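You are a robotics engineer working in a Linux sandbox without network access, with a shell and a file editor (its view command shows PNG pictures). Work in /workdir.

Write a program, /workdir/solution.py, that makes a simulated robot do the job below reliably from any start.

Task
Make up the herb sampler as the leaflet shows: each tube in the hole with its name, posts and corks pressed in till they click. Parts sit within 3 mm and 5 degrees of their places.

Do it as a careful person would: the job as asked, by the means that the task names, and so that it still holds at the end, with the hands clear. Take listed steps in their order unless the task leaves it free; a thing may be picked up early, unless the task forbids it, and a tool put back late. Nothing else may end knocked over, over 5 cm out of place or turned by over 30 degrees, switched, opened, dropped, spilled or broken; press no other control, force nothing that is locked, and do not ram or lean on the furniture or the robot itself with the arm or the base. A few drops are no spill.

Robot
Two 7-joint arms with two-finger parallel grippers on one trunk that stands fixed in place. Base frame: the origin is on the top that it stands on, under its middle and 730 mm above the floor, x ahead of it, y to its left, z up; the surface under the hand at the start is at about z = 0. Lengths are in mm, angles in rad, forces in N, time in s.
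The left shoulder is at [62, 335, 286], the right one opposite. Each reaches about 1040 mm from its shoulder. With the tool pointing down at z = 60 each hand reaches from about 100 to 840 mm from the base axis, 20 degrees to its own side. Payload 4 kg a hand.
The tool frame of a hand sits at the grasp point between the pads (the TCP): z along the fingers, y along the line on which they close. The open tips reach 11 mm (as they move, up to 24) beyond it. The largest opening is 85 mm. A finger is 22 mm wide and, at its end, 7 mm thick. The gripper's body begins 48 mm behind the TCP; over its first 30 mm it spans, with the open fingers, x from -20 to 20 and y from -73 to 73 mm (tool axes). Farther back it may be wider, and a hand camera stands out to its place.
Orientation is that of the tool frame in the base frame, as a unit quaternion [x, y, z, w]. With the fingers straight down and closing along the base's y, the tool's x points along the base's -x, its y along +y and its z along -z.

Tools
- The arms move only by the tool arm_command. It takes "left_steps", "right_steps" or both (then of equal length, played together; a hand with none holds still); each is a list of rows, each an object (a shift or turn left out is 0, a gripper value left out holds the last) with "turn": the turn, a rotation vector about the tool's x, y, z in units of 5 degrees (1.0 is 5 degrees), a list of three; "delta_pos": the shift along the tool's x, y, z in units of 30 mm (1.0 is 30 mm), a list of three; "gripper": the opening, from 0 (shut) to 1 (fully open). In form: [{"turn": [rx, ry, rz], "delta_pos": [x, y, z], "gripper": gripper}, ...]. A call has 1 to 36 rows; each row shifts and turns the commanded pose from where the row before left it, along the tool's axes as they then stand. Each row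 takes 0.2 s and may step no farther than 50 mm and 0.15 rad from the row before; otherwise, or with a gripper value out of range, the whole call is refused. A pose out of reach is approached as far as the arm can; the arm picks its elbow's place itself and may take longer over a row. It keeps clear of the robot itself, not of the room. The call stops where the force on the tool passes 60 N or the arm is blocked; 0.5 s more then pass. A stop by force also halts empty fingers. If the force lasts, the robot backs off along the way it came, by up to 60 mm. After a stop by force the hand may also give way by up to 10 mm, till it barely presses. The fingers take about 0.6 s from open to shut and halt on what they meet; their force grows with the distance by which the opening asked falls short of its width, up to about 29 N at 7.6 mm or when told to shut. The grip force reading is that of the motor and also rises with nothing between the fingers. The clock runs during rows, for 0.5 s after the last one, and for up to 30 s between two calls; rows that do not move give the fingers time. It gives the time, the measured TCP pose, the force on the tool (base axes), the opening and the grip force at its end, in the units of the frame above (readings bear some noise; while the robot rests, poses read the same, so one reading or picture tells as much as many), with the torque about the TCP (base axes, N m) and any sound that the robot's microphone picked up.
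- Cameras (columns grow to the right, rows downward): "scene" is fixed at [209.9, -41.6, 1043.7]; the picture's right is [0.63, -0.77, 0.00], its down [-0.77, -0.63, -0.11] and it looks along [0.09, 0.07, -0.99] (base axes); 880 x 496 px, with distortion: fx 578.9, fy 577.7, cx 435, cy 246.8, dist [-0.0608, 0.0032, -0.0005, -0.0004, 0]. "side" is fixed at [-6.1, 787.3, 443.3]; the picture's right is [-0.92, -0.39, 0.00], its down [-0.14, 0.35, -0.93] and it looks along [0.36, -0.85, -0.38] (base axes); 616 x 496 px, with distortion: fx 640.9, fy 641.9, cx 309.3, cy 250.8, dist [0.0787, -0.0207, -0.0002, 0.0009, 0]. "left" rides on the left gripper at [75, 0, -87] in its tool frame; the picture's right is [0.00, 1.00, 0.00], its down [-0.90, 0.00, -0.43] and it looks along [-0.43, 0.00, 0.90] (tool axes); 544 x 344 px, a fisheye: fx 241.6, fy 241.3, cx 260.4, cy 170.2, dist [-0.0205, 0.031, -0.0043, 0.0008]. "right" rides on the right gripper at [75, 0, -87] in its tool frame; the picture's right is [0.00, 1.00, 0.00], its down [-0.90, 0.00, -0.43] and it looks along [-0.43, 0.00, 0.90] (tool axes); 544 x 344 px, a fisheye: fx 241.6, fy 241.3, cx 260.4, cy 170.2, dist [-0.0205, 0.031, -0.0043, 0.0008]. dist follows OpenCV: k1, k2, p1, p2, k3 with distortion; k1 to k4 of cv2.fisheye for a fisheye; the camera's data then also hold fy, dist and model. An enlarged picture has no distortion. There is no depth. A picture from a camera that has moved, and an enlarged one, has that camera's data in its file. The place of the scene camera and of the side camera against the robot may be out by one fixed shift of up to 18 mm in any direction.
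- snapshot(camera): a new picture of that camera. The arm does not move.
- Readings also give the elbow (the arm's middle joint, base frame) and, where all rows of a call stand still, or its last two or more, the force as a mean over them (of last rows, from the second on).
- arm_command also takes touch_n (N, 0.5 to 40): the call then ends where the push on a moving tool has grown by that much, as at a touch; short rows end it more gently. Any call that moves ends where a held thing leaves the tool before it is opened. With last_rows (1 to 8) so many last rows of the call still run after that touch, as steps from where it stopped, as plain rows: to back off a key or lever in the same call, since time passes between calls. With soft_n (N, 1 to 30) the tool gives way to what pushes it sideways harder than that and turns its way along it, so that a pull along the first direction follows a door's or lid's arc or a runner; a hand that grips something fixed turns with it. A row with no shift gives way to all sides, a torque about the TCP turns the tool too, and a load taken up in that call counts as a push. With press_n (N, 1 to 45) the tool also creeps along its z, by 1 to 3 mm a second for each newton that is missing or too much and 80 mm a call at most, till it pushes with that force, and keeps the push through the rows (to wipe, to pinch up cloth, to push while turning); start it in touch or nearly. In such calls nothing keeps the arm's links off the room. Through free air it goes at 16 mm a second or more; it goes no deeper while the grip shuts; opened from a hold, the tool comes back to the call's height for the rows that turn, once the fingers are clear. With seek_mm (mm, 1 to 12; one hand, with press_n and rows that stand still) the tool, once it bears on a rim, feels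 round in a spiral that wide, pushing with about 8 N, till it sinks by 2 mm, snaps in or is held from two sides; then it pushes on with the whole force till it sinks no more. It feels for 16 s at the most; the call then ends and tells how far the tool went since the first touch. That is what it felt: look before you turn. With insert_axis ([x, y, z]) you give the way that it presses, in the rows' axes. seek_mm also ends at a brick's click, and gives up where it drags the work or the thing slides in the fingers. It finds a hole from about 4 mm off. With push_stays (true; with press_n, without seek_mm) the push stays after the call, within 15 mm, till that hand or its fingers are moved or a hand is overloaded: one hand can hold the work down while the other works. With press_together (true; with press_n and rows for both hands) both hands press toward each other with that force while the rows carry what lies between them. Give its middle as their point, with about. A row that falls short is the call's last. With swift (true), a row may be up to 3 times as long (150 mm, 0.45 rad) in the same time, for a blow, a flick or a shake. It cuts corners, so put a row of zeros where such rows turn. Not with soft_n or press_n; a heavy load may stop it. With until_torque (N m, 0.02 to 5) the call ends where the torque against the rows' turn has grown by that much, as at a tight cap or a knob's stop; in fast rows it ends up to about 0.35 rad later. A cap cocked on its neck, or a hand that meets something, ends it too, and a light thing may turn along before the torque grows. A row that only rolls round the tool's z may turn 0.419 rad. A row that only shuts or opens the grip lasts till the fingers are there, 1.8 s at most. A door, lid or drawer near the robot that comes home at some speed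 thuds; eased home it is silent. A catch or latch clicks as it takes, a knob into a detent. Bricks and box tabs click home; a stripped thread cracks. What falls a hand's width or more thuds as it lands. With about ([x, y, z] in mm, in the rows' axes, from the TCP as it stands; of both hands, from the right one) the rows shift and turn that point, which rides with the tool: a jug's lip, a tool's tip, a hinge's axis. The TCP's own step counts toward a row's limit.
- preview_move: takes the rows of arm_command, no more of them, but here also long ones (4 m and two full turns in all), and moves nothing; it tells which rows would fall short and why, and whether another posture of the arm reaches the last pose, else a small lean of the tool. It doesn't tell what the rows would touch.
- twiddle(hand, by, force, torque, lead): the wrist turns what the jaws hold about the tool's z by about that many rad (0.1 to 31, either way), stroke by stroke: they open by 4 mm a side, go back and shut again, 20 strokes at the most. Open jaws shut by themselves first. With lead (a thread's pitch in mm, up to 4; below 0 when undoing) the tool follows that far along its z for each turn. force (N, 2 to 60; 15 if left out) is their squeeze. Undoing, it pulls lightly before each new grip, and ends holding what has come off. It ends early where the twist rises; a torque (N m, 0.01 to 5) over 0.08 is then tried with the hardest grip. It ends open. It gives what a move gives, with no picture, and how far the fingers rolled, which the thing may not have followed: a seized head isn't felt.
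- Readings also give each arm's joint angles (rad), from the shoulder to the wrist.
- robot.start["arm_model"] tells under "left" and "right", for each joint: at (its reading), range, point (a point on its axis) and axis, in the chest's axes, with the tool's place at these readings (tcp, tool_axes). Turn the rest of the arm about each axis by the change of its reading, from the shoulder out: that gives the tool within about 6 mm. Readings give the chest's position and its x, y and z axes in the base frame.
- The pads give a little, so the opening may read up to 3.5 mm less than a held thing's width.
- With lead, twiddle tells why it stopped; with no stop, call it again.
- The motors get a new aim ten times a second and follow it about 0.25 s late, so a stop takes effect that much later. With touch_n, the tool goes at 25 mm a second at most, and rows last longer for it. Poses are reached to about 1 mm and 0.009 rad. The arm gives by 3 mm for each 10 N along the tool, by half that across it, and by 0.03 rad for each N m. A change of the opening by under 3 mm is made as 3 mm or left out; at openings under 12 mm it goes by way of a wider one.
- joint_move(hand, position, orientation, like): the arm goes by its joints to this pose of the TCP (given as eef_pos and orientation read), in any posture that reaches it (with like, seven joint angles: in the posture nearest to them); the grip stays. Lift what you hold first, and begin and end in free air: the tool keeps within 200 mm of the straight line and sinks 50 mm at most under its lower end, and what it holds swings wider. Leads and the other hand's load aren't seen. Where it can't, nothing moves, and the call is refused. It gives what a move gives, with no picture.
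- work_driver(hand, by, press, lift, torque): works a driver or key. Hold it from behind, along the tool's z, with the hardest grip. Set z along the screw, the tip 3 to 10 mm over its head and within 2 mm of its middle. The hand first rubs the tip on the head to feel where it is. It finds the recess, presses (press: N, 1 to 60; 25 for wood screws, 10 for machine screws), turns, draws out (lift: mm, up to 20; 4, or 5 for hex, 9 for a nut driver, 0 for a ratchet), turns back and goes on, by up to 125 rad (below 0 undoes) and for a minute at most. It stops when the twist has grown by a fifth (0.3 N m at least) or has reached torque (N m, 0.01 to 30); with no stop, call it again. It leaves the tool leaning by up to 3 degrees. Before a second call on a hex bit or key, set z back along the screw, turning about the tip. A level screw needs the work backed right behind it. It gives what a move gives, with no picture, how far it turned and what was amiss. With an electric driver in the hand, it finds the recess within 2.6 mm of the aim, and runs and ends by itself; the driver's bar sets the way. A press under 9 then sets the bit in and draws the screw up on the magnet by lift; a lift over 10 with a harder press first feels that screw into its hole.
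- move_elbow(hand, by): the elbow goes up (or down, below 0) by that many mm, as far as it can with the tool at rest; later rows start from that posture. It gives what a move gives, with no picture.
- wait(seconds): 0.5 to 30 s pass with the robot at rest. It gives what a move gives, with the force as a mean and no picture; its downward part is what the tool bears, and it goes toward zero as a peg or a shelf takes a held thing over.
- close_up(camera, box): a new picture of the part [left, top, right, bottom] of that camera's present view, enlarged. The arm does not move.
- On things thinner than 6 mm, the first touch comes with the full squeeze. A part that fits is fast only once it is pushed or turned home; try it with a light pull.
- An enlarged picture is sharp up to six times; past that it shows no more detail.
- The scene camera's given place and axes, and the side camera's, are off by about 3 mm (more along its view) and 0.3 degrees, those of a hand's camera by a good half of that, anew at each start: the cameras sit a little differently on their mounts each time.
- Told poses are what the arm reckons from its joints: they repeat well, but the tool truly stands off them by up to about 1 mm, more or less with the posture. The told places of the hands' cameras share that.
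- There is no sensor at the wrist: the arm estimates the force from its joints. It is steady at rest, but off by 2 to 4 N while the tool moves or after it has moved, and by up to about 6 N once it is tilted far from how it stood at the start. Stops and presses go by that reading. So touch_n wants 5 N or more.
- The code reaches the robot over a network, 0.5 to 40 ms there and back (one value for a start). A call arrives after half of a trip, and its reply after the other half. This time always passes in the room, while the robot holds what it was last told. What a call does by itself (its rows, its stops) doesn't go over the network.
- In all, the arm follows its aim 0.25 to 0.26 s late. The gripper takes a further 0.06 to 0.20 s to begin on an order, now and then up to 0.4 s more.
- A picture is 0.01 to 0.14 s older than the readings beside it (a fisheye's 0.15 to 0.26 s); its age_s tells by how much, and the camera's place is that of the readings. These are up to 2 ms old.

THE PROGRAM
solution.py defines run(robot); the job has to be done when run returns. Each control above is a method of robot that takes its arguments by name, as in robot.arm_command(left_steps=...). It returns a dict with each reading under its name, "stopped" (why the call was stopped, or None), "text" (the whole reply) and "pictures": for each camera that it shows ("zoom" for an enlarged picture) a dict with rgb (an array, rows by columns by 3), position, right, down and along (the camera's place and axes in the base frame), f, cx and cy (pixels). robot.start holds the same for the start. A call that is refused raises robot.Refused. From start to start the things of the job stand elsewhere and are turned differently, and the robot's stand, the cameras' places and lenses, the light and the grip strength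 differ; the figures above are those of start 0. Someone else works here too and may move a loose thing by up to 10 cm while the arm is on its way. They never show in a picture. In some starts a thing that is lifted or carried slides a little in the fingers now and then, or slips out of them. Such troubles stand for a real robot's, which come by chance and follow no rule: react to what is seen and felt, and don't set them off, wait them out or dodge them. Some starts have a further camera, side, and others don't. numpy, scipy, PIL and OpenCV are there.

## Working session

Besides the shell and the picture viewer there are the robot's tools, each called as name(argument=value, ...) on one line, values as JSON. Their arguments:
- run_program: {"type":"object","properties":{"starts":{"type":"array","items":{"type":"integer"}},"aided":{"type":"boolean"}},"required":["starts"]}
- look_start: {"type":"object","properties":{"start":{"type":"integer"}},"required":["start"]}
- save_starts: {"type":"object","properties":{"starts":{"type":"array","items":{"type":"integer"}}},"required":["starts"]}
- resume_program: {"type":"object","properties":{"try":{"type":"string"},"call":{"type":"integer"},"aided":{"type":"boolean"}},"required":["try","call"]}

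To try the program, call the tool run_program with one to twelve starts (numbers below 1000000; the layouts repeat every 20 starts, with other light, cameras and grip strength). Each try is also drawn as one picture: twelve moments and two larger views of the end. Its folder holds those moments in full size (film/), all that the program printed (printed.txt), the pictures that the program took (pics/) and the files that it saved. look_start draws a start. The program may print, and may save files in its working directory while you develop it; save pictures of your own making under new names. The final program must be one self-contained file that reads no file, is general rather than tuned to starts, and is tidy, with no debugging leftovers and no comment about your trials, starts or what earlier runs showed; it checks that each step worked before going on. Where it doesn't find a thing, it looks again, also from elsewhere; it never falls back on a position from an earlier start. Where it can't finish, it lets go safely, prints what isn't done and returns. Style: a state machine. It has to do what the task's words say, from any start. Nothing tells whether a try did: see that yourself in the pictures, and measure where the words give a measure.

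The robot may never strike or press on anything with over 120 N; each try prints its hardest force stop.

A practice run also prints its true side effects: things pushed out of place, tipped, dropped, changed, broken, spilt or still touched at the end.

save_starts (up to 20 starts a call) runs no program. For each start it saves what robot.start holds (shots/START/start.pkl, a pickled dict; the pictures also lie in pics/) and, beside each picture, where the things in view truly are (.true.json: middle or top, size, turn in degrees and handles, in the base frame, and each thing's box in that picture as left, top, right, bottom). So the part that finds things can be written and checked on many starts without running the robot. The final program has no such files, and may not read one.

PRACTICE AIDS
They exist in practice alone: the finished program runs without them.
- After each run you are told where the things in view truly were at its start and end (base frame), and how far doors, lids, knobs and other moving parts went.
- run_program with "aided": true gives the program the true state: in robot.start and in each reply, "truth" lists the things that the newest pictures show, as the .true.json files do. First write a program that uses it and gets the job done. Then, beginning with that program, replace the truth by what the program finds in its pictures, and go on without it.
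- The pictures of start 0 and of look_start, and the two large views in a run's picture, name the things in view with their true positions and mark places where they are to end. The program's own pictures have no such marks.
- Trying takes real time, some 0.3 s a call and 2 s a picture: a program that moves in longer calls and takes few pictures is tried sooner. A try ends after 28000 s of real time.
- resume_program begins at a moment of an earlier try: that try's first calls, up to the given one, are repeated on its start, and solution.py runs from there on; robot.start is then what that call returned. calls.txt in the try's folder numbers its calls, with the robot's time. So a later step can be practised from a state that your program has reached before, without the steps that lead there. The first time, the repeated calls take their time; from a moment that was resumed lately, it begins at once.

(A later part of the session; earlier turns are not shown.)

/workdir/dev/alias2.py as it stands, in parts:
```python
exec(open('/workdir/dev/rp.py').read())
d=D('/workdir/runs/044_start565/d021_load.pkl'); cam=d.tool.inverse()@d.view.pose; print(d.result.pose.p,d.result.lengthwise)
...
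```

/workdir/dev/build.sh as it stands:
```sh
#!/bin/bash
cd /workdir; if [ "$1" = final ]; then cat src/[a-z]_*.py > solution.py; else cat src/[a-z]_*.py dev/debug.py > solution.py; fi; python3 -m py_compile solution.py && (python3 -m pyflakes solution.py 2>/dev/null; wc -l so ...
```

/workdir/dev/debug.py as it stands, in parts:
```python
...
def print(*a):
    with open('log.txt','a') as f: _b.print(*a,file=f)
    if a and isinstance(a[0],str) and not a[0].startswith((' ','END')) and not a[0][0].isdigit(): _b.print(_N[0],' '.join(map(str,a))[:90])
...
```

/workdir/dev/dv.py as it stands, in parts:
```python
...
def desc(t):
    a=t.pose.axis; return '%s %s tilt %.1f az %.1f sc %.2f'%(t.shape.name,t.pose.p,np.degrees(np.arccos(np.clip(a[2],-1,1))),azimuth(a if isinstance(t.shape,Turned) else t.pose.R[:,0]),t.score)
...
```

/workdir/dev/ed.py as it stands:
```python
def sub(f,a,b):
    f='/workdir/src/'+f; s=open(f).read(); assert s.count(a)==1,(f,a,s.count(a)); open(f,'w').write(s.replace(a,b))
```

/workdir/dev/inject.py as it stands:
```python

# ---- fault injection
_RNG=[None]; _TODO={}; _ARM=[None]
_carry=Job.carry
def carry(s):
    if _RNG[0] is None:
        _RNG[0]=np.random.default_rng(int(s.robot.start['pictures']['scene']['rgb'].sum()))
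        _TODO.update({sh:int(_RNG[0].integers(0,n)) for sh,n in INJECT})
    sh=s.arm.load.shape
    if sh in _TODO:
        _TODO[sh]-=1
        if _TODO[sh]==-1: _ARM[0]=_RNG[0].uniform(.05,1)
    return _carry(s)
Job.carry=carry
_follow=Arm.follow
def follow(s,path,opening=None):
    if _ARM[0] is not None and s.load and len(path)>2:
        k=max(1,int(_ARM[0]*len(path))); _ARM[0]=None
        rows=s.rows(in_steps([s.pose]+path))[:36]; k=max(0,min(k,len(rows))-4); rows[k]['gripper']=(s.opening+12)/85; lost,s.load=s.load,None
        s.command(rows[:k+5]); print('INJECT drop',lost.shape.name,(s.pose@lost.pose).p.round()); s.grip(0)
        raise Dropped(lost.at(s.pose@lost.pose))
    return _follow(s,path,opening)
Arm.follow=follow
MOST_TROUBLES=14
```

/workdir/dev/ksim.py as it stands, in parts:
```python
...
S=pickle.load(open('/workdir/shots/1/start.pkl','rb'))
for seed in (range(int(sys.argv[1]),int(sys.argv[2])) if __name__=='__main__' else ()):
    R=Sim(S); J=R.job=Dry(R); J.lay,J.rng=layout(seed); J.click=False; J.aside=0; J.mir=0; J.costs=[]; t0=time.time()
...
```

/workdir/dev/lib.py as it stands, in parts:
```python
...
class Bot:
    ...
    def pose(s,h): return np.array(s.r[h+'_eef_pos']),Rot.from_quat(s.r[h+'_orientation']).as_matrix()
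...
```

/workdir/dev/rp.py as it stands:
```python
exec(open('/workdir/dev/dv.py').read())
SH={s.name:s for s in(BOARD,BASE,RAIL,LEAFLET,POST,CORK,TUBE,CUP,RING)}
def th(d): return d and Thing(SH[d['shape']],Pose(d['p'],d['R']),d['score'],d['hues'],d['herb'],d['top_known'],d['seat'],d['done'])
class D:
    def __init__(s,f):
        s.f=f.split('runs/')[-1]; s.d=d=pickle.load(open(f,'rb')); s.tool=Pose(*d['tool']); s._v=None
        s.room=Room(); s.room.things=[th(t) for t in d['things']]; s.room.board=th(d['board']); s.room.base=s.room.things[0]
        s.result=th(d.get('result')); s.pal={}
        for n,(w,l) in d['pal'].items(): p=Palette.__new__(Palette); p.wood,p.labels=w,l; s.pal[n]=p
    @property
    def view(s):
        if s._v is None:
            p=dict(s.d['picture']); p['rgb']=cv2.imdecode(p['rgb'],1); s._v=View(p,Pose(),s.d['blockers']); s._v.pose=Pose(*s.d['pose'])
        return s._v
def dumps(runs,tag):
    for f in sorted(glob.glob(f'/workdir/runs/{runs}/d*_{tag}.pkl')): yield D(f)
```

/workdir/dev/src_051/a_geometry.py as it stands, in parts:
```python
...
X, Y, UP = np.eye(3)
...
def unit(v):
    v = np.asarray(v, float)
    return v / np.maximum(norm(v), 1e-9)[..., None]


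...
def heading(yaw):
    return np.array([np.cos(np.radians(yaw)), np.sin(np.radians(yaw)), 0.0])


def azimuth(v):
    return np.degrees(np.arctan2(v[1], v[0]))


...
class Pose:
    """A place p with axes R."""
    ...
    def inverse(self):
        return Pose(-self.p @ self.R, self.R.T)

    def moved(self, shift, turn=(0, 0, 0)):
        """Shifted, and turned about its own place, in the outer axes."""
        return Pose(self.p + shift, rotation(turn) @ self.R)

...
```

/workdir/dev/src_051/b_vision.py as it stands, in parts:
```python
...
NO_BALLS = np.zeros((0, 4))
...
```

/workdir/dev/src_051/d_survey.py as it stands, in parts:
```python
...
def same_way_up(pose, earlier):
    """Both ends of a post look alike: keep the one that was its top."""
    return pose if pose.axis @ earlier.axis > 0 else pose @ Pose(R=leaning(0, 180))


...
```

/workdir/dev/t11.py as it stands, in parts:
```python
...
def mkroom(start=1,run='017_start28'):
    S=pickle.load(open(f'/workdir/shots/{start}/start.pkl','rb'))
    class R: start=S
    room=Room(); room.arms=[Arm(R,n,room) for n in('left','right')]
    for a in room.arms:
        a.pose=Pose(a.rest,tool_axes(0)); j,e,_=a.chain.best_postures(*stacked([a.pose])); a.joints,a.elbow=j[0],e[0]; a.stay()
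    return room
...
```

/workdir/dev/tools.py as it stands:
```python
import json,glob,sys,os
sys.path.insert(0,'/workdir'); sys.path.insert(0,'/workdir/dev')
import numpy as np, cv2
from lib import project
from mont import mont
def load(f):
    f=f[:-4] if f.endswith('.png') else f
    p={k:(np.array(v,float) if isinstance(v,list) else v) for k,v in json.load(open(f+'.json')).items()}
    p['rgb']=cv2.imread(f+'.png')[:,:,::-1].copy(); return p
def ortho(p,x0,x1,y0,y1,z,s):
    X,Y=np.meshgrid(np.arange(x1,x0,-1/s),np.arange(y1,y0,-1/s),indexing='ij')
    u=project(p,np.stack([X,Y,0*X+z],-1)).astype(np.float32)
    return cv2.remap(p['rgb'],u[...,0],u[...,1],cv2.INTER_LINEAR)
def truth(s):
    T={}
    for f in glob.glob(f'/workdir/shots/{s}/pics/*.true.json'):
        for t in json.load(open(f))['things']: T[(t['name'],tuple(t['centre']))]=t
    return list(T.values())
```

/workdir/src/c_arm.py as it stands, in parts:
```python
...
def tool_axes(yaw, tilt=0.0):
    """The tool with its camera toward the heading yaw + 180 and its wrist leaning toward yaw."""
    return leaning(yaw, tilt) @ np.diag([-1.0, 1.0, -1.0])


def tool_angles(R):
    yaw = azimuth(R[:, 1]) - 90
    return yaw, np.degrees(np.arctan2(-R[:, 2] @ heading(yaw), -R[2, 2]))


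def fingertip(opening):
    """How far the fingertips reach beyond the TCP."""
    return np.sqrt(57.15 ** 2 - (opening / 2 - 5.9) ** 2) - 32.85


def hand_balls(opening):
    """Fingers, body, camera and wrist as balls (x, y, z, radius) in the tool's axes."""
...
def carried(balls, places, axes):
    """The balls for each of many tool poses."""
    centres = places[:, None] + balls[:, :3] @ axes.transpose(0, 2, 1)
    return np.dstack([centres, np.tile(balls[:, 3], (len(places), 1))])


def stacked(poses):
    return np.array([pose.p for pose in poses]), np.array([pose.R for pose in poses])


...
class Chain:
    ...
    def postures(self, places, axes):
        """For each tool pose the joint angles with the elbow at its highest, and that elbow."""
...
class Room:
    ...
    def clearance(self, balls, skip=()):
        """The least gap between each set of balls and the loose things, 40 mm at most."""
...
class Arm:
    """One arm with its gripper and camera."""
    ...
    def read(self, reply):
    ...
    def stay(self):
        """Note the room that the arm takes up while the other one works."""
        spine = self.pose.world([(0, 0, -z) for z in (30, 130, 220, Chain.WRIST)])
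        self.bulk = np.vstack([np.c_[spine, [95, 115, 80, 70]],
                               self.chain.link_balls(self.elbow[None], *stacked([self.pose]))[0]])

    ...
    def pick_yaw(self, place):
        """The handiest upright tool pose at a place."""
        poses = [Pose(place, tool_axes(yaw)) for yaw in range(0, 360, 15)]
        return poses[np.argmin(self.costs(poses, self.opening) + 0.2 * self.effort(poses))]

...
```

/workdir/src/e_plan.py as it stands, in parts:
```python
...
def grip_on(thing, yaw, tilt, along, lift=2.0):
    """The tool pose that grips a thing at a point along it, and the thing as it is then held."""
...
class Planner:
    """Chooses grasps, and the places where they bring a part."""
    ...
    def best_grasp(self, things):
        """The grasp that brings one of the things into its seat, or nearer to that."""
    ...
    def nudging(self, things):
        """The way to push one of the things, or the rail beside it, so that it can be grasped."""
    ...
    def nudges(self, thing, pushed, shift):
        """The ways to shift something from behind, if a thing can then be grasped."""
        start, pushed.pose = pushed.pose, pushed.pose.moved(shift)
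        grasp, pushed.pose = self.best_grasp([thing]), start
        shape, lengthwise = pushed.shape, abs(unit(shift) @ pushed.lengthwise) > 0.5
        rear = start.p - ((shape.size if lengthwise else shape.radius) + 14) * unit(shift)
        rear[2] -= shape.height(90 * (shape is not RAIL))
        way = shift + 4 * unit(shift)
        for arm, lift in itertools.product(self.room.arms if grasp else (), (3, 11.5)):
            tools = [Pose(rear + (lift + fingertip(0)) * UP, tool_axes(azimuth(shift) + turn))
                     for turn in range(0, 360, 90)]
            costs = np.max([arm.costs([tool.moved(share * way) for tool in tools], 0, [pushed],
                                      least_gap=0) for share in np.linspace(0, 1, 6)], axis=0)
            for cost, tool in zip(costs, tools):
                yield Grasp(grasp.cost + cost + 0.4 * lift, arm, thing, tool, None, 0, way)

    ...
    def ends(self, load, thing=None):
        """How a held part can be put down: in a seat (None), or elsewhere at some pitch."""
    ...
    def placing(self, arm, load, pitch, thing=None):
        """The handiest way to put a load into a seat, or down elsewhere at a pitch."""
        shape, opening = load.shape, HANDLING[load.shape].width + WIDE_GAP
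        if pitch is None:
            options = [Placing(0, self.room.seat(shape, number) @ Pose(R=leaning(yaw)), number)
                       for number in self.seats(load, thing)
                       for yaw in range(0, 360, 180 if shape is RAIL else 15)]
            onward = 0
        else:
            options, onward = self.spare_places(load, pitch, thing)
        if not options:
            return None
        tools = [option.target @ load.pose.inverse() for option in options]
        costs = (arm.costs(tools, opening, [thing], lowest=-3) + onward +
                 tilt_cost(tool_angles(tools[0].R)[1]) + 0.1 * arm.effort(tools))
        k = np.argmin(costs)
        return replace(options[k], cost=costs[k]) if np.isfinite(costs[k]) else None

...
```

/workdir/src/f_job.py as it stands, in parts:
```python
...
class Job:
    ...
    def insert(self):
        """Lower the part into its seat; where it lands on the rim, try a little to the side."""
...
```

```bash
cd /workdir && grep -n -v -E '^    (tube|cork|rail) ' runs/052_start77/log.txt | cut -c1-170 | sed -n '/^[0-9]*:2[23][0-9] t/,$p' | head -60; echo; grep -v -E '^    (tube|cork|rail) ' runs/052_start66/log.txt | cut -c1-170 | sed -n '/^83 t/,$p' | uniq | head -100
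```

```text
103:226 t279 c32 CHOOSE
104:    plan None
105:    plan None
106:    plan None
107:    plan None
108:    plan None
109:    plan None
110:    plan None
111:    plan None
112:    plan 24.2 left [260.7 197.4  38.2] (-90,15) open 32 post [260.8 187.6  18.9] tilt 90.0 az -90 sc 0.52 herb None
113:    dragplan 31.1 right [261.2  77.5  36.9] (-270,0) post [261.  127.6  18.9] tilt 90.0 az -90 sc 0.52 by [-0.26 64.    0.  ]
114:226 t279 c38 APPROACH
115:    seen post [260.3 126.4  18.9] tilt 90.0 az -90 sc 0.58 moved [-0.7 -1.2 -0. ] 
116:    plan None
117:    plan None
118:    plan None
119:    plan None
120:    plan None
121:    plan None
122:    plan None
123:    plan None
124:    plan 24.2 left [260.2 196.2  38.2] (-90,15) open 32 post [260.2 186.4  18.9] tilt 90.0 az -90 sc 0.58 herb None
125:    dragplan 31.1 right [260.4  76.3  36.9] (-270,0) post [260.3 126.4  18.9] tilt 90.0 az -90 sc 0.58 by [-0.12 64.    0.  ]
126:238 t302 c44 NUDGE
127:       F [0.5, 0.1, 0.7]
128:    feel 10N from [-0.13 -1.08 31.89] to [ 0.27 -0.18 13.29] TOUCH
129:nudge: the fingers met something on the way to the post
130:244 t314 c44 RECOVER
131:246 t316 c44 SURVEY
143:    post [261.1 127.6  18.9] tilt 90.0 az -90 sc 0.53 
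144:265 t322 c52 CALIBRATE
145:    fix [array([-0.59,  0.56, -1.21]), array([-0.95, -0.43,  1.07])] base [221.1  41.6  21. ] tilt 0.0 az -90 sc 0.89 board [280.4  41.1   5. ] tilt 0.0 az 90 sc 0.67
146:265 t322 c52 CHOOSE
147:    plan None
148:    plan None
149:    plan None
150:    plan None
151:    plan None
152:    plan None
153:    plan None
154:    plan None
155:    plan 24.4 left [260.7 197.4  38.2] (-90,15) open 32 post [260.8 187.6  18.9] tilt 90.0 az -90 sc 0.53 herb None
156:    dragplan 40.9 right [261.4  77.4  36.9] (-270,0) post [261.1 127.6  18.9] tilt 90.0 az -90 sc 0.53 by [-0.38 64.    0.  ]
157:265 t322 c58 APPROACH
158:    seen post [258.8 126.7  19. ] tilt 90.0 az -87 sc 0.54 moved [-2.3 -0.9  0.1] 
159:    plan None
160:    plan None
161:    plan None
162:    plan None
163:    plan None
164:    plan None
165:    plan None
166:    plan None
167:    plan 23.3 left [255.2 196.4  38.2] (-87,15) open 32 post [255.7 186.6  19. ] tilt 90.0 az -87 sc 0.54 herb None
168:    plan None
169:    plan None
170:    plan None
171:    plan 7.0 right [255.4 192.6  37.9] (-87,38) open 32 post [254.2 216.6  19. ] tilt 90.0 az -87 sc 0.54 herb None
172:    dragplan None
173:273 t346 c66 CHOOSE

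83 t86 c11 SURVEY
    post [392.4 -99.9  19. ] tilt 90.0 az -34 sc 0.73 
99 t90 c18 CALIBRATE
    fix [array([-0.58,  0.3 , -0.54]), array([ 0.8 ,  0.19, -0.7 ])] base [269.7  39.6  21. ] tilt 0.0 az -90 sc 0.86 board [330.4  39.8   5. ] tilt 0.0 az 90 sc 0.59
99 t90 c18 CHOOSE
99 t90 c18 INSPECT
    seat 0 post None
    seat 1 post None
109 t109 c18 CHOOSE
109 t109 c18 SEARCH
    post [392.4 -99.9  19. ] tilt 90.0 az -34 sc 0.73 
       joint_move
    post [392.4 -99.9  19. ] tilt 90.0 az -34 sc 0.73 
       joint_move
    post [392.4 -99.9  19. ] tilt 90.0 az -34 sc 0.73 
       joint_move
    post [392.4 -99.9  19. ] tilt 90.0 az -34 sc 0.73 
    post [ 140.1 -535.8    9. ] tilt 90.0 az -16 sc 0.47 
200 t209 c24 CHOOSE
    plan 6.9 right [379.1 -91.   37.8] (-214,38) open 32 post [392.4 -99.9  19. ] tilt 90.0 az -34 sc 0.73 herb None
200 t209 c25 APPROACH
       joint_move
    seen post [391.6 -99.8  18.7] tilt 90.0 az -34 sc 0.81 moved [-0.7  0.2 -0.2] 
    plan 6.1 right [378.4 -90.8  37.6] (-214,38) open 32 post [391.6 -99.8  18.7] tilt 90.0 az -34 sc 0.81 herb None
209 t229 c26 GRASP
       F [-0.6, 1.3, 1.4]
    feel 10N from [-15.88  11.74  25.52] to [-0.68  0.14 -0.28] 
215 t236 c26 CARRY
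    placing 2.1 seat 1 [287.8 -83.3  72.6] (-195,-52)
    load w17.7 [ 0.14  0.8  -0.52] [ 0.4 -0.3 -0.5] sc 0.72 
222 t243 c26 INSERT
    rack [-0.45  0.41  0.  ] 0.15 deg sc 0.84
       F [1.3, 1.2, -0.2]
    feel 10N from [-0.91  0.14 21.85] to [-0.11  0.24 18.95] TOUCH
229 t249 c26 CHOOSE
229 t249 c26 CARRY
    placing 1.8 seat 1 [286.7 -81.8  72.4] (-195,-52)
    load w17.7 [ 0.08  0.02 -0.04] [ 0.2 -0.2 -0.2] sc 0.72 
235 t253 c26 INSERT
    rack [-0.01 -0.13  0.  ] 0.03 deg sc 0.85
       F [3.3, 0.8, 1.2]
    feel 10N from [ 0.86  0.03 21.45] to [ 0.46 -0.07  8.15] TOUCH
243 t262 c26 CHOOSE
243 t262 c26 PRESS
       F [0.2, 0.5, -0.6]
    feel 24N from [-0.62 -0.49 21.25] to [-0.32  0.31 13.75] TOUCH
249 t270 c27 CHOOSE
    plan 21.5 right [281.8 -85.5  68.6] (-30,38) open 32 post [269.1 -78.2  56. ] tilt 180.0 az -90 sc 0.72 herb None
249 t270 c29 APPROACH
    seen post [269.8 -77.7  55.3] tilt 180.0 az -90 sc 0.68 moved [ 0.6  0.5 -0.7] 
    plan 21.0 right [282.4 -85.   68. ] (-30,38) open 32 post [269.8 -77.7  55.3] tilt 180.0 az -90 sc 0.68 herb None
259 t284 c32 GRASP
       F [1.6, 0.0, 0.4]
    feel 10N from [ 16.38 -10.23  25.14] to [-0.42  0.37  0.24] 
    rack [-0.05 -0.12  0.  ] 0.15 deg sc 0.91
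267 t293 c32 CARRY
    placing None
    load w17.9 [ 0.14 -0.23 -0.39] [0.1 0.4 0.1] sc 0.77 
274 t298 c32 SET_DOWN
       F [1.9, 0.3, 1.0]
    feel 7N from [-0.5  -0.58 11.99] to [ 0.6  -1.08 11.69] TOUCH
278 t302 c32 CHOOSE
    plan 21.0 right [282.5 -84.8  68. ] (-30,38) open 32 post [269.8 -77.5  55.3] tilt 179.9 az 60 sc 0.77 herb None
278 t302 c35 APPROACH
    seen post [268.7 -74.1  55.4] tilt 179.9 az 60 sc 0.07 moved [-1.1  3.5  0.2] 
approach: the post is not where it was
285 t309 c35 RECOVER
287 t311 c35 SURVEY
    post [135.  -77.9   8.9] tilt 90.0 az -100 sc 0.69 
304 t317 c42 CALIBRATE
    fix [array([-0.58,  0.3 , -0.54]), array([ 0.8 ,  0.19, -0.7 ])] base [269.2  39.9  21. ] tilt 0.0 az -90 sc 0.86 board [330.4  39.8   5. ] tilt 0.0 az 90 sc 0.59
304 t317 c42 CHOOSE
304 t317 c42 INSPECT
    seat 0 post None
    seat 1 post None
314 t333 c42 CHOOSE
314 t333 c42 SEARCH
    post [135.  -77.9   8.9] tilt 90.0 az -100 sc 0.69 
       joint_move
    post [135.  -77.9   8.9] tilt 90.0 az -100 sc 0.69 
       joint_move
    post [135.  -77.9   8.9] tilt 90.0 az -100 sc 0.69 
      refused joint_move it found no way there; nothing moved
       joint_move
      refused joint_move it found no way there; nothing moved
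    post [135.  -77.9   8.9] tilt 90.0 az -100 sc 0.69 
    post [ 140.3 -538.7    8.8] tilt 90.0 az -19 sc 0.50 
408 t426 c48 CHOOSE
    plan 19.0 right [134.7 -79.7  28.1] (-100,-15) open 32 post [135.  -77.9   8.9] tilt 90.0 az -100 sc 0.69 herb None
408 t426 c50 APPROACH
       joint_move
    seen post [135.1 -77.9   9.1] tilt 90.0 az -100 sc 0.80 moved [ 0.1 -0.   0.2] 
    plan 18.3 right [134.8 -79.7  28.4] (-100,-15) open 32 post [135.1 -77.9   9.1] tilt 90.0 az -100 sc 0.80 herb None
415 t439 c52 GRASP
       F [-0.2, 0.3, 0.6]
    feel 10N from [ 1.55  8.52 31.14] to [ 0.15  0.22 -0.56] 
421 t447 c52 CARRY
    placing 3.7 seat None [370.9 -81.6  37.7] (-60,-15)
    load w17.7 [0.51 0.1  0.02] [-0.  -0.3 -0.1] sc 0.69 
426 t451 c53 SET_DOWN
```

```bash
cd /workdir && cat dev/dv.py; sed -n 1,40p dev/ksim.py; ls runs/052_start66/d0[1-3]*; grep -c 'placing None' runs/*/log.txt | grep -v ':0'
```

```text
import sys,glob,time,json,os,pickle
sys.path.insert(0,'/workdir'); sys.path.insert(0,'/workdir/dev')
from tools import load,truth,mont
for f in sorted(glob.glob('/workdir/src/[a-z]_*.py')): exec(compile(open(f).read(),f,'exec'))
np.set_printoptions(precision=2,suppress=True,linewidth=200)
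def overlay(view,things,s=1,crop=None,step=1.5,blockers=NO_BALLS,col=(255,0,0),im=None):
    if im is None: im=cv2.resize(view.rgb[:,:,::-1],None,fx=s,fy=s,interpolation=cv2.INTER_CUBIC)
    for t in things:
        P,T,w=t.outline(view.pose.p,step); ok=view.shows(P,blockers)
        for u,ww in zip((view.project(P[ok])+.5)*s-.5,w[ok]): cv2.circle(im,(int(u[0]*16),int(u[1]*16)),12,col if ww>.6 else (0,160,0),-1,cv2.LINE_AA,4)
    if crop:
        u=view.project(things[0].pose.p)*s; r=crop/view.pixel(things[0].pose.p)*s
        im=cv2.getRectSubPix(im,(int(2*r),int(2*r)),(float(u[0]),float(u[1])))
    return im
def desc(t):
    a=t.pose.axis; return '%s %s tilt %.1f az %.1f sc %.2f'%(t.shape.name,t.pose.p,np.degrees(np.arccos(np.clip(a[2],-1,1))),azimuth(a if isinstance(t.shape,Turned) else t.pose.R[:,0]),t.score)
def from_truth(t):
    n=t['name']; c=np.array(t['centre'],float); yaw=t['yaw']
    if 'board' in n: return Thing(BOARD,Pose([*c[:2],5],leaning(90)))
    if 'base' in n: return Thing(BASE,Pose(c,leaning(yaw)))
    if 'rail' in n: return Thing(RAIL,Pose(c,leaning(yaw)))
    if 'leaflet' in n: return Thing(LEAFLET,Pose(c-26*heading(yaw+90),leaning(yaw+90,-62)@leaning(90)))
    if 'tube' in n: return Thing(TUBE,Pose([*c[:2],67.5]))
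    if 'post' in n: return Thing(POST,Pose(c,leaning(yaw+90,90)))
    if 'cork' in n: return Thing(CORK,Pose(c,leaning(yaw-90,t['tilt'])))
def data(d):
    D=pickle.load(open(f'/workdir/runs/{d}/data.pkl','rb')); D['things']=[from_truth(t) for t in D['truth']]; return D
def hview(l,err=Pose()):
    T=Pose(*l['tool']); b=carried(hand_balls(l['opening']),*stacked([T]))[0]
    return View(l['picture'],T@err@T.inverse(),b[norm(b[:,:3]-l['picture']['position'])>45])
I3=np.eye(3)
def calib(D,hand,n=3):
    base=[t for t in D['things'] if t.shape is BASE][0]; T=[];S=[]
    for l in [l for l in D['looks'] if l['tag']=='cal' and l['hand']==hand][:n]:
        v=hview(l); t=fit([v],base,freedoms(4*I3,.3*I3),8); T.append(Pose(*l['tool'])); S.append(t.pose)
    return mount_error(T,S)
def resid(v,t,reach=1.0,step=.7):
    P,T,w=t.outline(v.pose.p,step); ok=v.shows(P); P,T,w=P[ok],T[ok],w[ok]; px=v.pixel(t.pose.p)
    n,o,s=v.edges_near(P,T,reach/px); k=np.argmax(s*np.exp(-(o*px/reach)**2),1); i=np.arange(len(P))
    J=np.stack([((v.project(P+.01*a)-v.project(P))*n).sum(1)*100 for a in t.pose.R.T],1)
    return t.pose.local(P),J,o[i,k],s[i,k]
class FakeRobot:
    def __init__(s,D): s.D=D; s.start={}
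    def snapshot(s,camera): return {'pictures':{'scene':s.D['scene']}}
    def close_up(s,camera,box):
        H,W=s.D['scene']['rgb'].shape[:2]
        k=(int((box[0]+box[2])/2//(W/4)),int((box[1]+box[3])/2//(H/4)))
        return {'pictures':{'zoom':s.D['tiles'].get(k) or next(iter(s.D['tiles'].values()))}}
def sdata(d):
    D=pickle.load(open(f'/workdir/runs/{d}/data.pkl','rb')); names=[t['name'] for t in D['truth']]
    D['truth']+= [t for t in D['truth0'] if t['name'] not in names]
    D['things']=[from_truth(t) for t in D['truth']]; return D
RUNS=sorted(os.path.basename(p) for p in glob.glob('/workdir/runs/017_*'))
# kinematic dry run of the planner: python3 dev/ksim.py first last [v]
import os; os.environ['OMP_NUM_THREADS']=os.environ['OPENBLAS_NUM_THREADS']='1'
exec(open('/workdir/dev/dv.py').read())
cv2.setNumThreads(1)
class Sim:
    class Refused(Exception): pass
    def __init__(s,S):
        s.start=S; s.ch={h:Chain(S['arm_model'][h],S['chest position']) for h in('left','right')}
        s.q={h:np.array(S[h+'_joint angles'],float) for h in s.ch}; s.w={h:85. for h in s.ch}; s.worst=(99,); s.job=None; s.n=0; s.jm=0; s.t=0
        s.start={**S,**s.reply()}
    def reply(s):
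        r={'stopped':None,'text':''}
        for h,c in s.ch.items():
            P,A,T=c.forward(s.q[h]); r.update({h+'_eef_pos':T.p,h+'_orientation':Rotation.from_matrix(T.R).as_quat(),h+'_joint angles':s.q[h],h+'_elbow':P[3],h+'_gripper_width':s.w[h]})
        return r
    def solve(s,h,q,pose,n=4):
        c=s.ch[h]; lo,hi=c.limits.T+[[.05],[-.05]]
        for _ in range(n):
            P,A,T=c.forward(q); J=np.c_[np.cross(A,T.p-P),A*300].T; g=np.r_[pose.p-T.p,300*rotation_vector(pose.R@T.R.T)]
            if norm(g)<.3: break
            d=J.T@np.linalg.solve(J@J.T+25*np.eye(6),g); out=(q+d<lo)|(q+d>hi)
            if out.any():
                d0=(np.clip(q+d,lo,hi)-q)*out; J2=J*~out; d=d0+J2.T@np.linalg.solve(J2@J2.T+25*np.eye(6),g-J@d0)
            q=np.clip(q+d*min(1,.4/max(abs(d).max(),1e-9)),lo,hi)
        return q,max(c.forward(q)[2].apart(pose)*np.array([1,2]))
    def note(s,h,q):
        room=s.job.room
        if room.board:
            arm=[a for a in room.arms if a.name==h][0]; P,A,T=s.ch[h].forward(q)
            b=s.ch[h].link_balls(P[3][None],*stacked([T])); b[...,3]=60
            g=min(room.fixed_clearance(b,arm)[0],room.clearance(b)[0])
            if g<s.worst[0]: s.worst=(round(g),h,T.p.round(),np.round(tool_angles(T.R)),P[3].round())
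    def play(s,k,note):
        h='left' if 'left_steps' in k else 'right'; q=s.q[h]; pose=s.ch[h].forward(q)[2]; bad=False
        for r in k[h+'_steps']:
            if 'gripper' in r and note: s.w[h]=85*r['gripper']
            pose=pose@Pose(30*np.array(r.get('delta_pos',[0,0,0])),rotation(np.radians(5)*np.array(r.get('turn',[0,0,0.]))))
            q,e=s.solve(h,q,pose); bad|=e>3
            if note: s.note(h,q); s.t+=.2
        return h,q,bad
runs/052_start66/d010_stock.pkl
runs/052_start66/d011_stock.pkl
runs/052_start66/d012_stock.pkl
runs/052_start66/d013_stock.pkl
runs/052_start66/d014_stock.pkl
runs/052_start66/d015_stock.pkl
runs/052_start66/d016_stock.pkl
runs/052_start66/d017_stock.pkl
runs/052_start66/d018_seen.pkl
runs/052_start66/d019_load.pkl
runs/052_start66/d021_load.pkl
runs/052_start66/d023_seen.pkl
runs/052_start66/d025_load.pkl
runs/052_start66/d026_seen.pkl
runs/052_start66/d027_stock.pkl
runs/052_start66/d028_seat.pkl
runs/052_start66/d029_seat.pkl
runs/052_start66/d030_stock.pkl
runs/052_start66/d031_stock.pkl
runs/052_start66/d032_stock.pkl
runs/052_start66/d033_stock.pkl
runs/052_start66/d034_stock.pkl
runs/052_start66/d035_stock.pkl
runs/052_start66/d036_stock.pkl
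runs/052_start66/d037_stock.pkl
runs/052_start66/d038_stock.pkl
runs/052_start66/d039_stock.pkl
runs/052_start66/log.txt:1
```

```bash
cd /workdir && ls shots | head -30 | tr '\n' ' '; cat > dev/plc.py <<'E'
exec(open('/workdir/dev/rp.py').read())
def rig(d,start=6):
    S=pickle.load(open(f'/workdir/shots/{start}/start.pkl','rb'))
    class R: pass
    R.start=S; room=d.room; room.arms=[Arm(R,n,room) for n in('left','right')]
    for a in room.arms:
        a.pose=a.pick_yaw(a.rest); j,e=a.chain.postures(*stacked([a.pose])); a.joints,a.elbow=j[0],e[0]; a.bulk=NO_BALLS
    for a in room.arms: a.stay()
    return Planner(room)
if __name__=='__main__':
    d=D('/workdir/runs/052_start66/d023_seen.pkl'); P=rig(d); t=d.room.things[d.d['index']]; t.pose=same_way_up(d.result.pose,t.pose); print(desc(t))
    g=P.best_grasp([t]); print(g.cost,g.arm.name,g.tool.p,tool_angles(g.tool.R))
    arm=d.room.arms[1]
    tool,load=grip_on(t,-30,38,6); print(tool.p, P.ends(load,t))
    for along in (6,14,-4,-14):
      tool,load=grip_on(t,-30,38,along); print(along,tool.p)
      for dz in (0,.5,-.5,1,-1):
        l=replace(load,pose=load.pose.moved([0,0,dz]))
        for pitch in P.ends(l,t):
            p=P.placing(arm,l,pitch,t); print('  ',dz,pitch,p and (round(p.cost,1),p.target.p,(p.target@l.pose.inverse()).p,np.round(tool_angles((p.target@l.pose.inverse()).R))))
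E
python3 dev/plc.py
```

```text
0 1 10 11 12 13 14 15 16 17 18 19 2 3 4 5 6 7 8 9 post [269.77 -77.67  55.27] tilt 180.0 az -90.1 sc 0.72
21.198334414074218 right [282.42 -84.97  67.96] (np.float64(-30.00000000000003), np.float64(38.0))
[282.42 -84.97  67.96] [90]
6 [282.42 -84.97  67.96]
   0 90 (np.float64(6.1), array([ 269.87, -170.02,   19.  ]), array([ 263.53, -159.04,   33.6 ]), array([-60., -52.]))
   0.5 90 (np.float64(6.0), array([ 269.87, -170.02,   19.  ]), array([ 263.33, -158.7 ,   33.91]), array([-60., -52.]))
   -0.5 90 None
   1 90 (np.float64(6.0), array([ 269.87, -170.02,   19.  ]), array([ 263.13, -158.35,   34.22]), array([-60., -52.]))
   -1 90 None
14 [282.42 -84.97  59.96]
   0 90 None
   0.5 90 None
   -0.5 90 None
   1 90 None
   -1 90 None
-4 [282.42 -84.97  77.96]
   0 90 (np.float64(6.2), array([ 269.87, -170.02,   19.  ]), array([ 258.53, -150.38,   33.6 ]), array([-60., -52.]))
   0.5 90 (np.float64(6.2), array([ 269.87, -170.02,   19.  ]), array([ 258.33, -150.03,   33.91]), array([-60., -52.]))
   -0.5 90 (np.float64(6.2), array([ 269.87, -170.02,   19.  ]), array([ 258.72, -150.72,   33.29]), array([-60., -52.]))
   1 90 (np.float64(6.2), array([ 269.87, -170.02,   19.  ]), array([ 258.13, -149.69,   34.22]), array([-60., -52.]))
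   -1 90 (np.float64(6.2), array([ 269.87, -170.02,   19.  ]), array([ 258.92, -151.06,   32.99]), array([-60., -52.]))
-14 [282.42 -84.97  87.96]
   0 90 (np.float64(7.2), array([ 269.87, -170.02,   19.  ]), array([ 253.53, -141.72,   33.6 ]), array([-60., -52.]))
   0.5 90 (np.float64(7.1), array([ 269.87, -170.02,   19.  ]), array([ 253.33, -141.37,   33.91]), array([-60., -52.]))
   -0.5 90 (np.float64(7.2), array([ 269.87, -170.02,   19.  ]), array([ 253.72, -142.06,   33.29]), array([-60., -52.]))
   1 90 (np.float64(7.1), array([ 269.87, -170.02,   19.  ]), array([ 253.13, -141.03,   34.22]), array([-60., -52.]))
   -1 90 (np.float64(7.3), array([ 269.87, -170.02,   19.  ]), array([ 253.92, -142.4 ,   32.99]), array([-60., -52.]))
```

```bash
cd /workdir && python3 - <<'E'
import sys; sys.path.insert(0,'dev')
from ed import sub
sub('e_plan.py','''        costs = (arm.costs(tools, opening, [thing], lowest=-3) + onward +
''','''        lowest = -3 if thing else -6    # a part never sits in the fingers quite as was planned
        costs = (arm.costs(tools, opening, [thing], lowest=lowest) + onward +
''')
sub('e_plan.py','''        way = shift + 4 * unit(shift)
        for arm, lift in itertools.product(self.room.arms if grasp else (), (3, 11.5)):
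            tools = [Pose(rear + (lift + fingertip(0)) * UP, tool_axes(azimuth(shift) + turn))
                     for turn in range(0, 360, 90)]
''','''        way, yaw = shift + 4 * unit(shift), azimuth(shift)
        for arm, lift in itertools.product(self.room.arms if grasp else (), (3, 11.5)):
            tools = [Pose(rear + aside * heading(yaw + 90) + (lift + fingertip(0)) * UP,
                          tool_axes(yaw + turn))
                     for aside in (0, -4, 4) for turn in range(0, 360, 90)]
''')
E
sed -n '/def nudging/,/def best_placing/p' src/e_plan.py; cat > dev/lane.py <<'E'
__name__='x'
exec(open('/workdir/dev/plc.py').read())
import re
for f in sorted(glob.glob('/workdir/runs/052_start77/d*_seen.pkl'))[5:9]:
    d=D(f); P=rig(d,17); t=d.room.things[d.d['index']]; t.pose=d.result.pose; print(d.f,desc(t))
    t0=time.time(); g=P.nudging([t]); print('   ',g and (g.cost,g.arm.name,g.tool.p,tool_angles(g.tool.R),g.nudge),time.time()-t0)
    if g:
        b=carried(hand_balls(0),*stacked([g.tool.moved(s*g.nudge) for s in np.linspace(0,1,6)])); print('   gaps',d.room.clearance(b,[t]))
E
python3 dev/lane.py
```

```text
    def nudging(self, things):
        """The way to push one of the things, or the rail beside it, so that it can be grasped."""
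        pairs = [(thing, pushed) for thing in things for pushed in self.room.things
                 if pushed is thing or pushed.shape is RAIL and pushed.distance(thing.pose.p) < 50]
        for reach in (30, 60, 90):
            options = [nudge for thing, pushed in pairs for shift in self.slides(pushed, reach)
                       for nudge in self.nudges(thing, pushed, shift) if np.isfinite(nudge.cost)]
            if options:
                return min(options, key=lambda nudge: nudge.cost)
        return None

    def slides(self, thing, reach):
        """The free shifts of a thing that lies loose; a round one would roll if pushed sideways."""
        room, lies = self.room, thing.seat is None and abs(thing.lengthwise[2]) < 0.5
        for turn in range(0, 360, 90 if thing.shape is RAIL else 180) if lies else ():
            shift = reach * heading(azimuth(thing.lengthwise) + turn)
            balls = thing.balls() + np.linspace(0, np.r_[shift, 0], 13)[:, None]
            gaps = np.minimum(room.clearance(balls, [thing]), room.fixed_clearance(balls, None))
            same_ground = room.inside(thing.pose.p) * room.inside(thing.pose.p + shift) > 0
            if same_ground and gaps.min() > gaps[0] - 2:
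                yield shift

    def nudges(self, thing, pushed, shift):
        """The ways to shift something from behind, if a thing can then be grasped."""
        start, pushed.pose = pushed.pose, pushed.pose.moved(shift)
        grasp, pushed.pose = self.best_grasp([thing]), start
        shape, lengthwise = pushed.shape, abs(unit(shift) @ pushed.lengthwise) > 0.5
        rear = start.p - ((shape.size if lengthwise else shape.radius) + 14) * unit(shift)
        rear[2] -= shape.height(90 * (shape is not RAIL))
        way, yaw = shift + 4 * unit(shift), azimuth(shift)
        for arm, lift in itertools.product(self.room.arms if grasp else (), (3, 11.5)):
            tools = [Pose(rear + aside * heading(yaw + 90) + (lift + fingertip(0)) * UP,
                          tool_axes(yaw + turn))
                     for aside in (0, -4, 4) for turn in range(0, 360, 90)]
            costs = np.max([arm.costs([tool.moved(share * way) for tool in tools], 0, [pushed],
                                      least_gap=0) for share in np.linspace(0, 1, 6)], axis=0)
            for cost, tool in zip(costs, tools):
                yield Grasp(grasp.cost + cost + 0.4 * lift, arm, thing, tool, None, 0, way)

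    def best_placing(self, arm, aside):
052_start77/d014_seen.pkl post [260.33 126.42  18.92] tilt 90.0 az -89.9 sc 0.52
    (np.float64(29.485054384020327), 'right', array([264.43,  76.29,  36.91]), (np.float64(-269.8885522683433), np.float64(0.0)), array([-0.12, 64.  ,  0.  ])) 6.5039448738098145
   gaps [4.39 4.41 4.43 4.44 4.46 4.48]
052_start77/d016_seen.pkl post [258.79 126.71  19.01] tilt 90.0 az -87.0 sc 0.53
    (np.float64(29.244514197240495), 'right', array([265.37,  76.85,  37.  ]), (np.float64(-267.04999500745134), np.float64(0.0)), array([-3.29, 63.92,  0.  ])) 6.591376781463623
   gaps [5.11 4.53 3.94 3.35 2.77 2.18]
052_start77/d035_seen.pkl post [260.68 126.62  18.93] tilt 90.0 az -90.4 sc 0.53
    (np.float64(29.67263159502822), 'right', array([264.32,  76.45,  36.93]), (np.float64(89.58687956445138), np.float64(0.0)), array([ 0.46, 64.  ,  0.  ])) 6.561507701873779
   gaps [4.35 4.51 4.68 4.84 5.01 5.17]
052_start77/d037_seen.pkl post [260.47 126.58  18.96] tilt 90.0 az -90.2 sc 0.53
    (np.float64(29.56744977583763), 'right', array([264.26,  76.43,  36.95]), (np.float64(89.76166697756895), np.float64(0.0)), array([ 0.27, 64.  ,  0.  ])) 6.52871298789978
   gaps [4.3  4.43 4.56 4.68 4.81 4.93]
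```

```bash
cd /workdir && dev/build.sh; echo "INJECT=((POST,2),(RAIL,1),(TUBE,3),(CORK,3))" >> solution.py; cat dev/inject.py >> solution.py; python3 -m py_compile solution.py
```

```text
2123 solution.py
```

run_program(starts=[77,633,66,565])

```text
start 77: the program ran to its end; ended at 996 s after 822 calls; force stops 0; side effects: none; picture: runs/053_start77/film.png
truly, at the start (base frame, mm): rack rail middle [307.0, 74.0, 16.0], turned -90.0 degrees; mint tube middle [280.0, 240.0, 68.0], turned -120.0 degrees; camomile tube middle [210.0, 360.0, 68.0], turned -105.0 degrees; hibiscus tube middle [280.0, 300.0, 68.0], turned -90.0 degrees; lavender tube middle [210.0, 300.0, 68.0], turned -75.0 degrees; marigold tube middle [210.0, 240.0, 68.0], turned -60.0 degrees; rack post middle [323.0, -138.0, 19.0], turned 93.0 degrees; rack post middle [359.0, -267.0, 19.0], turned 129.0 degrees; cork stopper middle [391.0, -208.0, 23.0], turned -17.0 degrees; cork stopper middle [306.0, -285.0, 23.0], turned 151.0 degrees; cork stopper middle [205.0, -280.0, 23.0], turned -90.0 degrees; cork stopper middle [410.0, -129.0, 13.0], turned -101.0 degrees; cork stopper middle [241.0, -231.0, 23.0], turned -135.0 degrees; herb sampler leaflet middle [568.0, 35.0, 133.0], turned -90.0 degrees; sampler board middle [280.0, 40.0, 19.0], turned -90.0 degrees; rack base middle [220.0, 40.0, 21.0], turned -90.0 degrees
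truly, at the end (base frame, mm): rack rail middle [221.0, 40.0, 86.0], turned -90.0 degrees; mint tube middle [222.0, 124.0, 78.0], turned 54.0 degrees; camomile tube middle [221.0, 83.0, 78.0], turned 149.0 degrees; hibiscus tube middle [221.0, 41.0, 78.0], turned -123.0 degrees; lavender tube middle [221.0, -2.0, 78.0], turned 0.0 degrees; marigold tube middle [221.0, -44.0, 78.0], turned 10.0 degrees; rack post middle [220.0, -78.0, 56.0], turned 41.0 degrees; rack post middle [221.0, 158.0, 56.0], turned -73.0 degrees; cork stopper middle [221.0, -44.0, 136.0], turned 43.0 degrees; cork stopper middle [221.0, -2.0, 136.0], turned -146.0 degrees; cork stopper middle [222.0, 124.0, 136.0], turned 135.0 degrees; cork stopper middle [221.0, 41.0, 136.0], turned 153.0 degrees; cork stopper middle [221.0, 82.0, 136.0], turned 135.0 degrees
101 INJECT drop post [ 275. -111.  120.]
102 carry: a post slipped out of the fingers
332 INJECT drop tube [220. 124. 172.]
333 carry: a tube slipped out of the fingers
473 approach: the tube is not where it was
499 approach: the tube is not where it was
675 INJECT drop cork [ 306. -285.  207.]
676 carry: a cork slipped out of the fingers

start 633: the program ran to its end; ended at 1058 s after 924 calls; force stops 0; side effects: none; picture: runs/053_start633/film.png
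truly, at the start (base frame, mm): rack rail middle [407.0, 188.0, 16.0], turned -98.0 degrees; mint tube middle [330.0, 290.0, 68.0], turned -120.0 degrees; camomile tube middle [260.0, 410.0, 68.0], turned -105.0 degrees; hibiscus tube middle [330.0, 350.0, 68.0], turned -90.0 degrees; lavender tube middle [260.0, 350.0, 68.0], turned -75.0 degrees; marigold tube middle [260.0, 290.0, 68.0], turned -60.0 degrees; rack post middle [386.0, -132.0, 19.0], turned -136.0 degrees; rack post middle [267.0, -323.0, 9.0], turned 89.0 degrees; cork stopper middle [325.0, -164.0, 23.0], turned 95.0 degrees; cork stopper middle [446.0, -221.0, 23.0], turned -40.0 degrees; cork stopper middle [336.0, -288.0, 14.0], turned 180.0 degrees; cork stopper middle [335.0, -50.0, 23.0], turned 2.0 degrees; cork stopper middle [302.0, -116.0, 23.0], turned 168.0 degrees; herb sampler leaflet middle [576.0, 36.0, 133.0], turned -94.0 degrees; sampler board middle [330.0, 90.0, 19.0], turned -90.0 degrees; rack base middle [270.0, 90.0, 21.0], turned -90.0 degrees
truly, at the end (base frame, mm): rack rail middle [270.0, 91.0, 86.0], turned -90.0 degrees; mint tube middle [270.0, 176.0, 78.0], turned 61.0 degrees; camomile tube middle [270.0, 134.0, 78.0], turned 150.0 degrees; hibiscus tube middle [269.0, 92.0, 78.0], turned -136.0 degrees; lavender tube middle [270.0, 49.0, 78.0], turned -165.0 degrees; marigold tube middle [269.0, 7.0, 78.0], turned -60.0 degrees; rack post middle [270.0, 209.0, 56.0], turned -87.0 degrees; rack post middle [269.0, -27.0, 56.0], turned 2.0 degrees; cork stopper middle [269.0, 92.0, 136.0], turned -18.0 degrees; cork stopper middle [269.0, 7.0, 136.0], turned -86.0 degrees; cork stopper middle [270.0, 176.0, 136.0], turned -43.0 degrees; cork stopper middle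 [270.0, 49.0, 136.0], turned -73.0 degrees; cork stopper middle [270.0, 134.0, 136.0], turned 93.0 degrees
109 INJECT drop post [374. -23. 125.]
110 carry: a post slipped out of the fingers
144 grasp: the fingers did not get hold of the post
405 INJECT drop rail [344.  91. 126.]
406 carry: a rail slipped out of the fingers
496 INJECT drop tube [269. 174. 173.]
497 carry: a tube slipped out of the fingers
720 INJECT drop cork [ 323. -164.  206.]
721 carry: a cork slipped out of the fingers

start 66: the program ran to its end; ended at 1039 s after 906 calls; force stops 0; side effects: none; picture: runs/053_start66/film.png
truly, at the start (base frame, mm): rack rail middle [417.0, 187.0, 16.0], turned 80.0 degrees; mint tube middle [330.0, 240.0, 68.0], turned -120.0 degrees; camomile tube middle [260.0, 360.0, 68.0], turned -105.0 degrees; hibiscus tube middle [330.0, 300.0, 68.0], turned -90.0 degrees; lavender tube middle [260.0, 300.0, 68.0], turned -75.0 degrees; marigold tube middle [260.0, 240.0, 68.0], turned -60.0 degrees; rack post middle [393.0, -98.0, 19.0], turned -125.0 degrees; rack post middle [272.0, -126.0, 19.0], turned -133.0 degrees; cork stopper middle [408.0, -266.0, 23.0], turned -8.0 degrees; cork stopper middle [393.0, -331.0, 13.0], turned -160.0 degrees; cork stopper middle [286.0, -266.0, 23.0], turned 100.0 degrees; cork stopper middle [436.0, -22.0, 23.0], turned -130.0 degrees; cork stopper middle [280.0, -381.0, 13.0], turned -177.0 degrees; herb sampler leaflet middle [587.0, -30.0, 133.0], turned -90.0 degrees; rack base middle [270.0, 40.0, 21.0], turned -90.0 degrees; sampler board middle [330.0, 40.0, 19.0], turned -90.0 degrees
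truly, at the end (base frame, mm): rack rail middle [270.0, 40.0, 86.0], turned 90.0 degrees; mint tube middle [271.0, 124.0, 78.0], turned -134.0 degrees; camomile tube middle [270.0, 82.0, 78.0], turned 149.0 degrees; hibiscus tube middle [270.0, 40.0, 78.0], turned -121.0 degrees; lavender tube middle [269.0, -2.0, 78.0], turned -151.0 degrees; marigold tube middle [269.0, -43.0, 78.0], turned 3.0 degrees; rack post middle [270.0, 158.0, 56.0], turned -94.0 degrees; rack post middle [269.0, -78.0, 56.0], turned 34.0 degrees; cork stopper middle [269.0, -43.0, 136.0], turned 96.0 degrees; cork stopper middle [270.0, 40.0, 136.0], turned 126.0 degrees; cork stopper middle [269.0, -2.0, 136.0], turned 24.0 degrees; cork stopper middle [270.0, 82.0, 136.0], turned 47.0 degrees; cork stopper middle [271.0, 124.0, 136.0], turned 87.0 degrees
103 approach: the post is not where it was
143 INJECT drop post [317.  57. 121.]
144 carry: a post slipped out of the fingers
293 INJECT drop rail [343.  39. 125.]
294 carry: a rail slipped out of the fingers
405 INJECT drop tube [259. 240. 223.]
406 carry: a tube slipped out of the fingers
532 INJECT drop cork [437. -22. 182.]
533 carry: a cork slipped out of the fingers
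710 carry: a cork slipped out of the fingers
745 carry: a cork slipped out of the fingers

start 565: the program ran to its end; ended at 1126 s after 970 calls; force stops 0; side effects: none; picture: runs/053_start565/film.png
truly, at the start (base frame, mm): rack rail middle [402.0, 79.0, 16.0], turned -83.0 degrees; mint tube middle [330.0, 240.0, 68.0], turned -120.0 degrees; camomile tube middle [260.0, 360.0, 68.0], turned -105.0 degrees; hibiscus tube middle [330.0, 300.0, 68.0], turned -90.0 degrees; lavender tube middle [260.0, 300.0, 68.0], turned -75.0 degrees; marigold tube middle [260.0, 240.0, 68.0], turned -60.0 degrees; rack post middle [499.0, -194.0, 9.0], turned -50.0 degrees; rack post middle [391.0, -193.0, 19.0], turned 91.0 degrees; cork stopper middle [335.0, -343.0, 14.0], turned 160.0 degrees; cork stopper middle [255.0, -220.0, 23.0], turned -90.0 degrees; cork stopper middle [444.0, -210.0, 23.0], turned 65.0 degrees; cork stopper middle [333.0, -148.0, 23.0], turned -143.0 degrees; cork stopper middle [327.0, -261.0, 23.0], turned 46.0 degrees; herb sampler leaflet middle [625.0, 45.0, 133.0], turned -91.0 degrees; sampler board middle [330.0, 40.0, 19.0], turned -90.0 degrees; rack base middle [270.0, 40.0, 21.0], turned -90.0 degrees
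truly, at the end (base frame, mm): rack rail middle [271.0, 42.0, 86.0], turned -90.0 degrees; mint tube middle [270.0, 126.0, 78.0], turned 143.0 degrees; camomile tube middle [271.0, 84.0, 78.0], turned 150.0 degrees; hibiscus tube middle [271.0, 42.0, 78.0], turned -135.0 degrees; lavender tube middle [271.0, 0.0, 78.0], turned -150.0 degrees; marigold tube middle [271.0, -42.0, 78.0], turned 14.0 degrees; rack post middle [270.0, 160.0, 56.0], turned 18.0 degrees; rack post middle [271.0, -76.0, 56.0], turned 64.0 degrees; cork stopper middle [271.0, 126.0, 136.0], turned 112.0 degrees; cork stopper middle [271.0, 0.0, 136.0], turned 179.0 degrees; cork stopper middle [271.0, -42.0, 136.0], turned 117.0 degrees; cork stopper middle [271.0, 84.0, 136.0], turned 103.0 degrees; cork stopper middle [271.0, 42.0, 136.0], turned -28.0 degrees
82 INJECT drop post [ 445. -153.   59.]
83 carry: a post slipped out of the fingers
381 INJECT drop tube [271. 125. 173.]
382 carry: a tube slipped out of the fingers
439 INJECT drop tube [262. 239. 223.]
440 carry: a tube slipped out of the fingers
671 INJECT drop cork [ 334. -147.  182.]
672 carry: a cork slipped out of the fingers
897 carry: a cork slipped out of the fingers
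```

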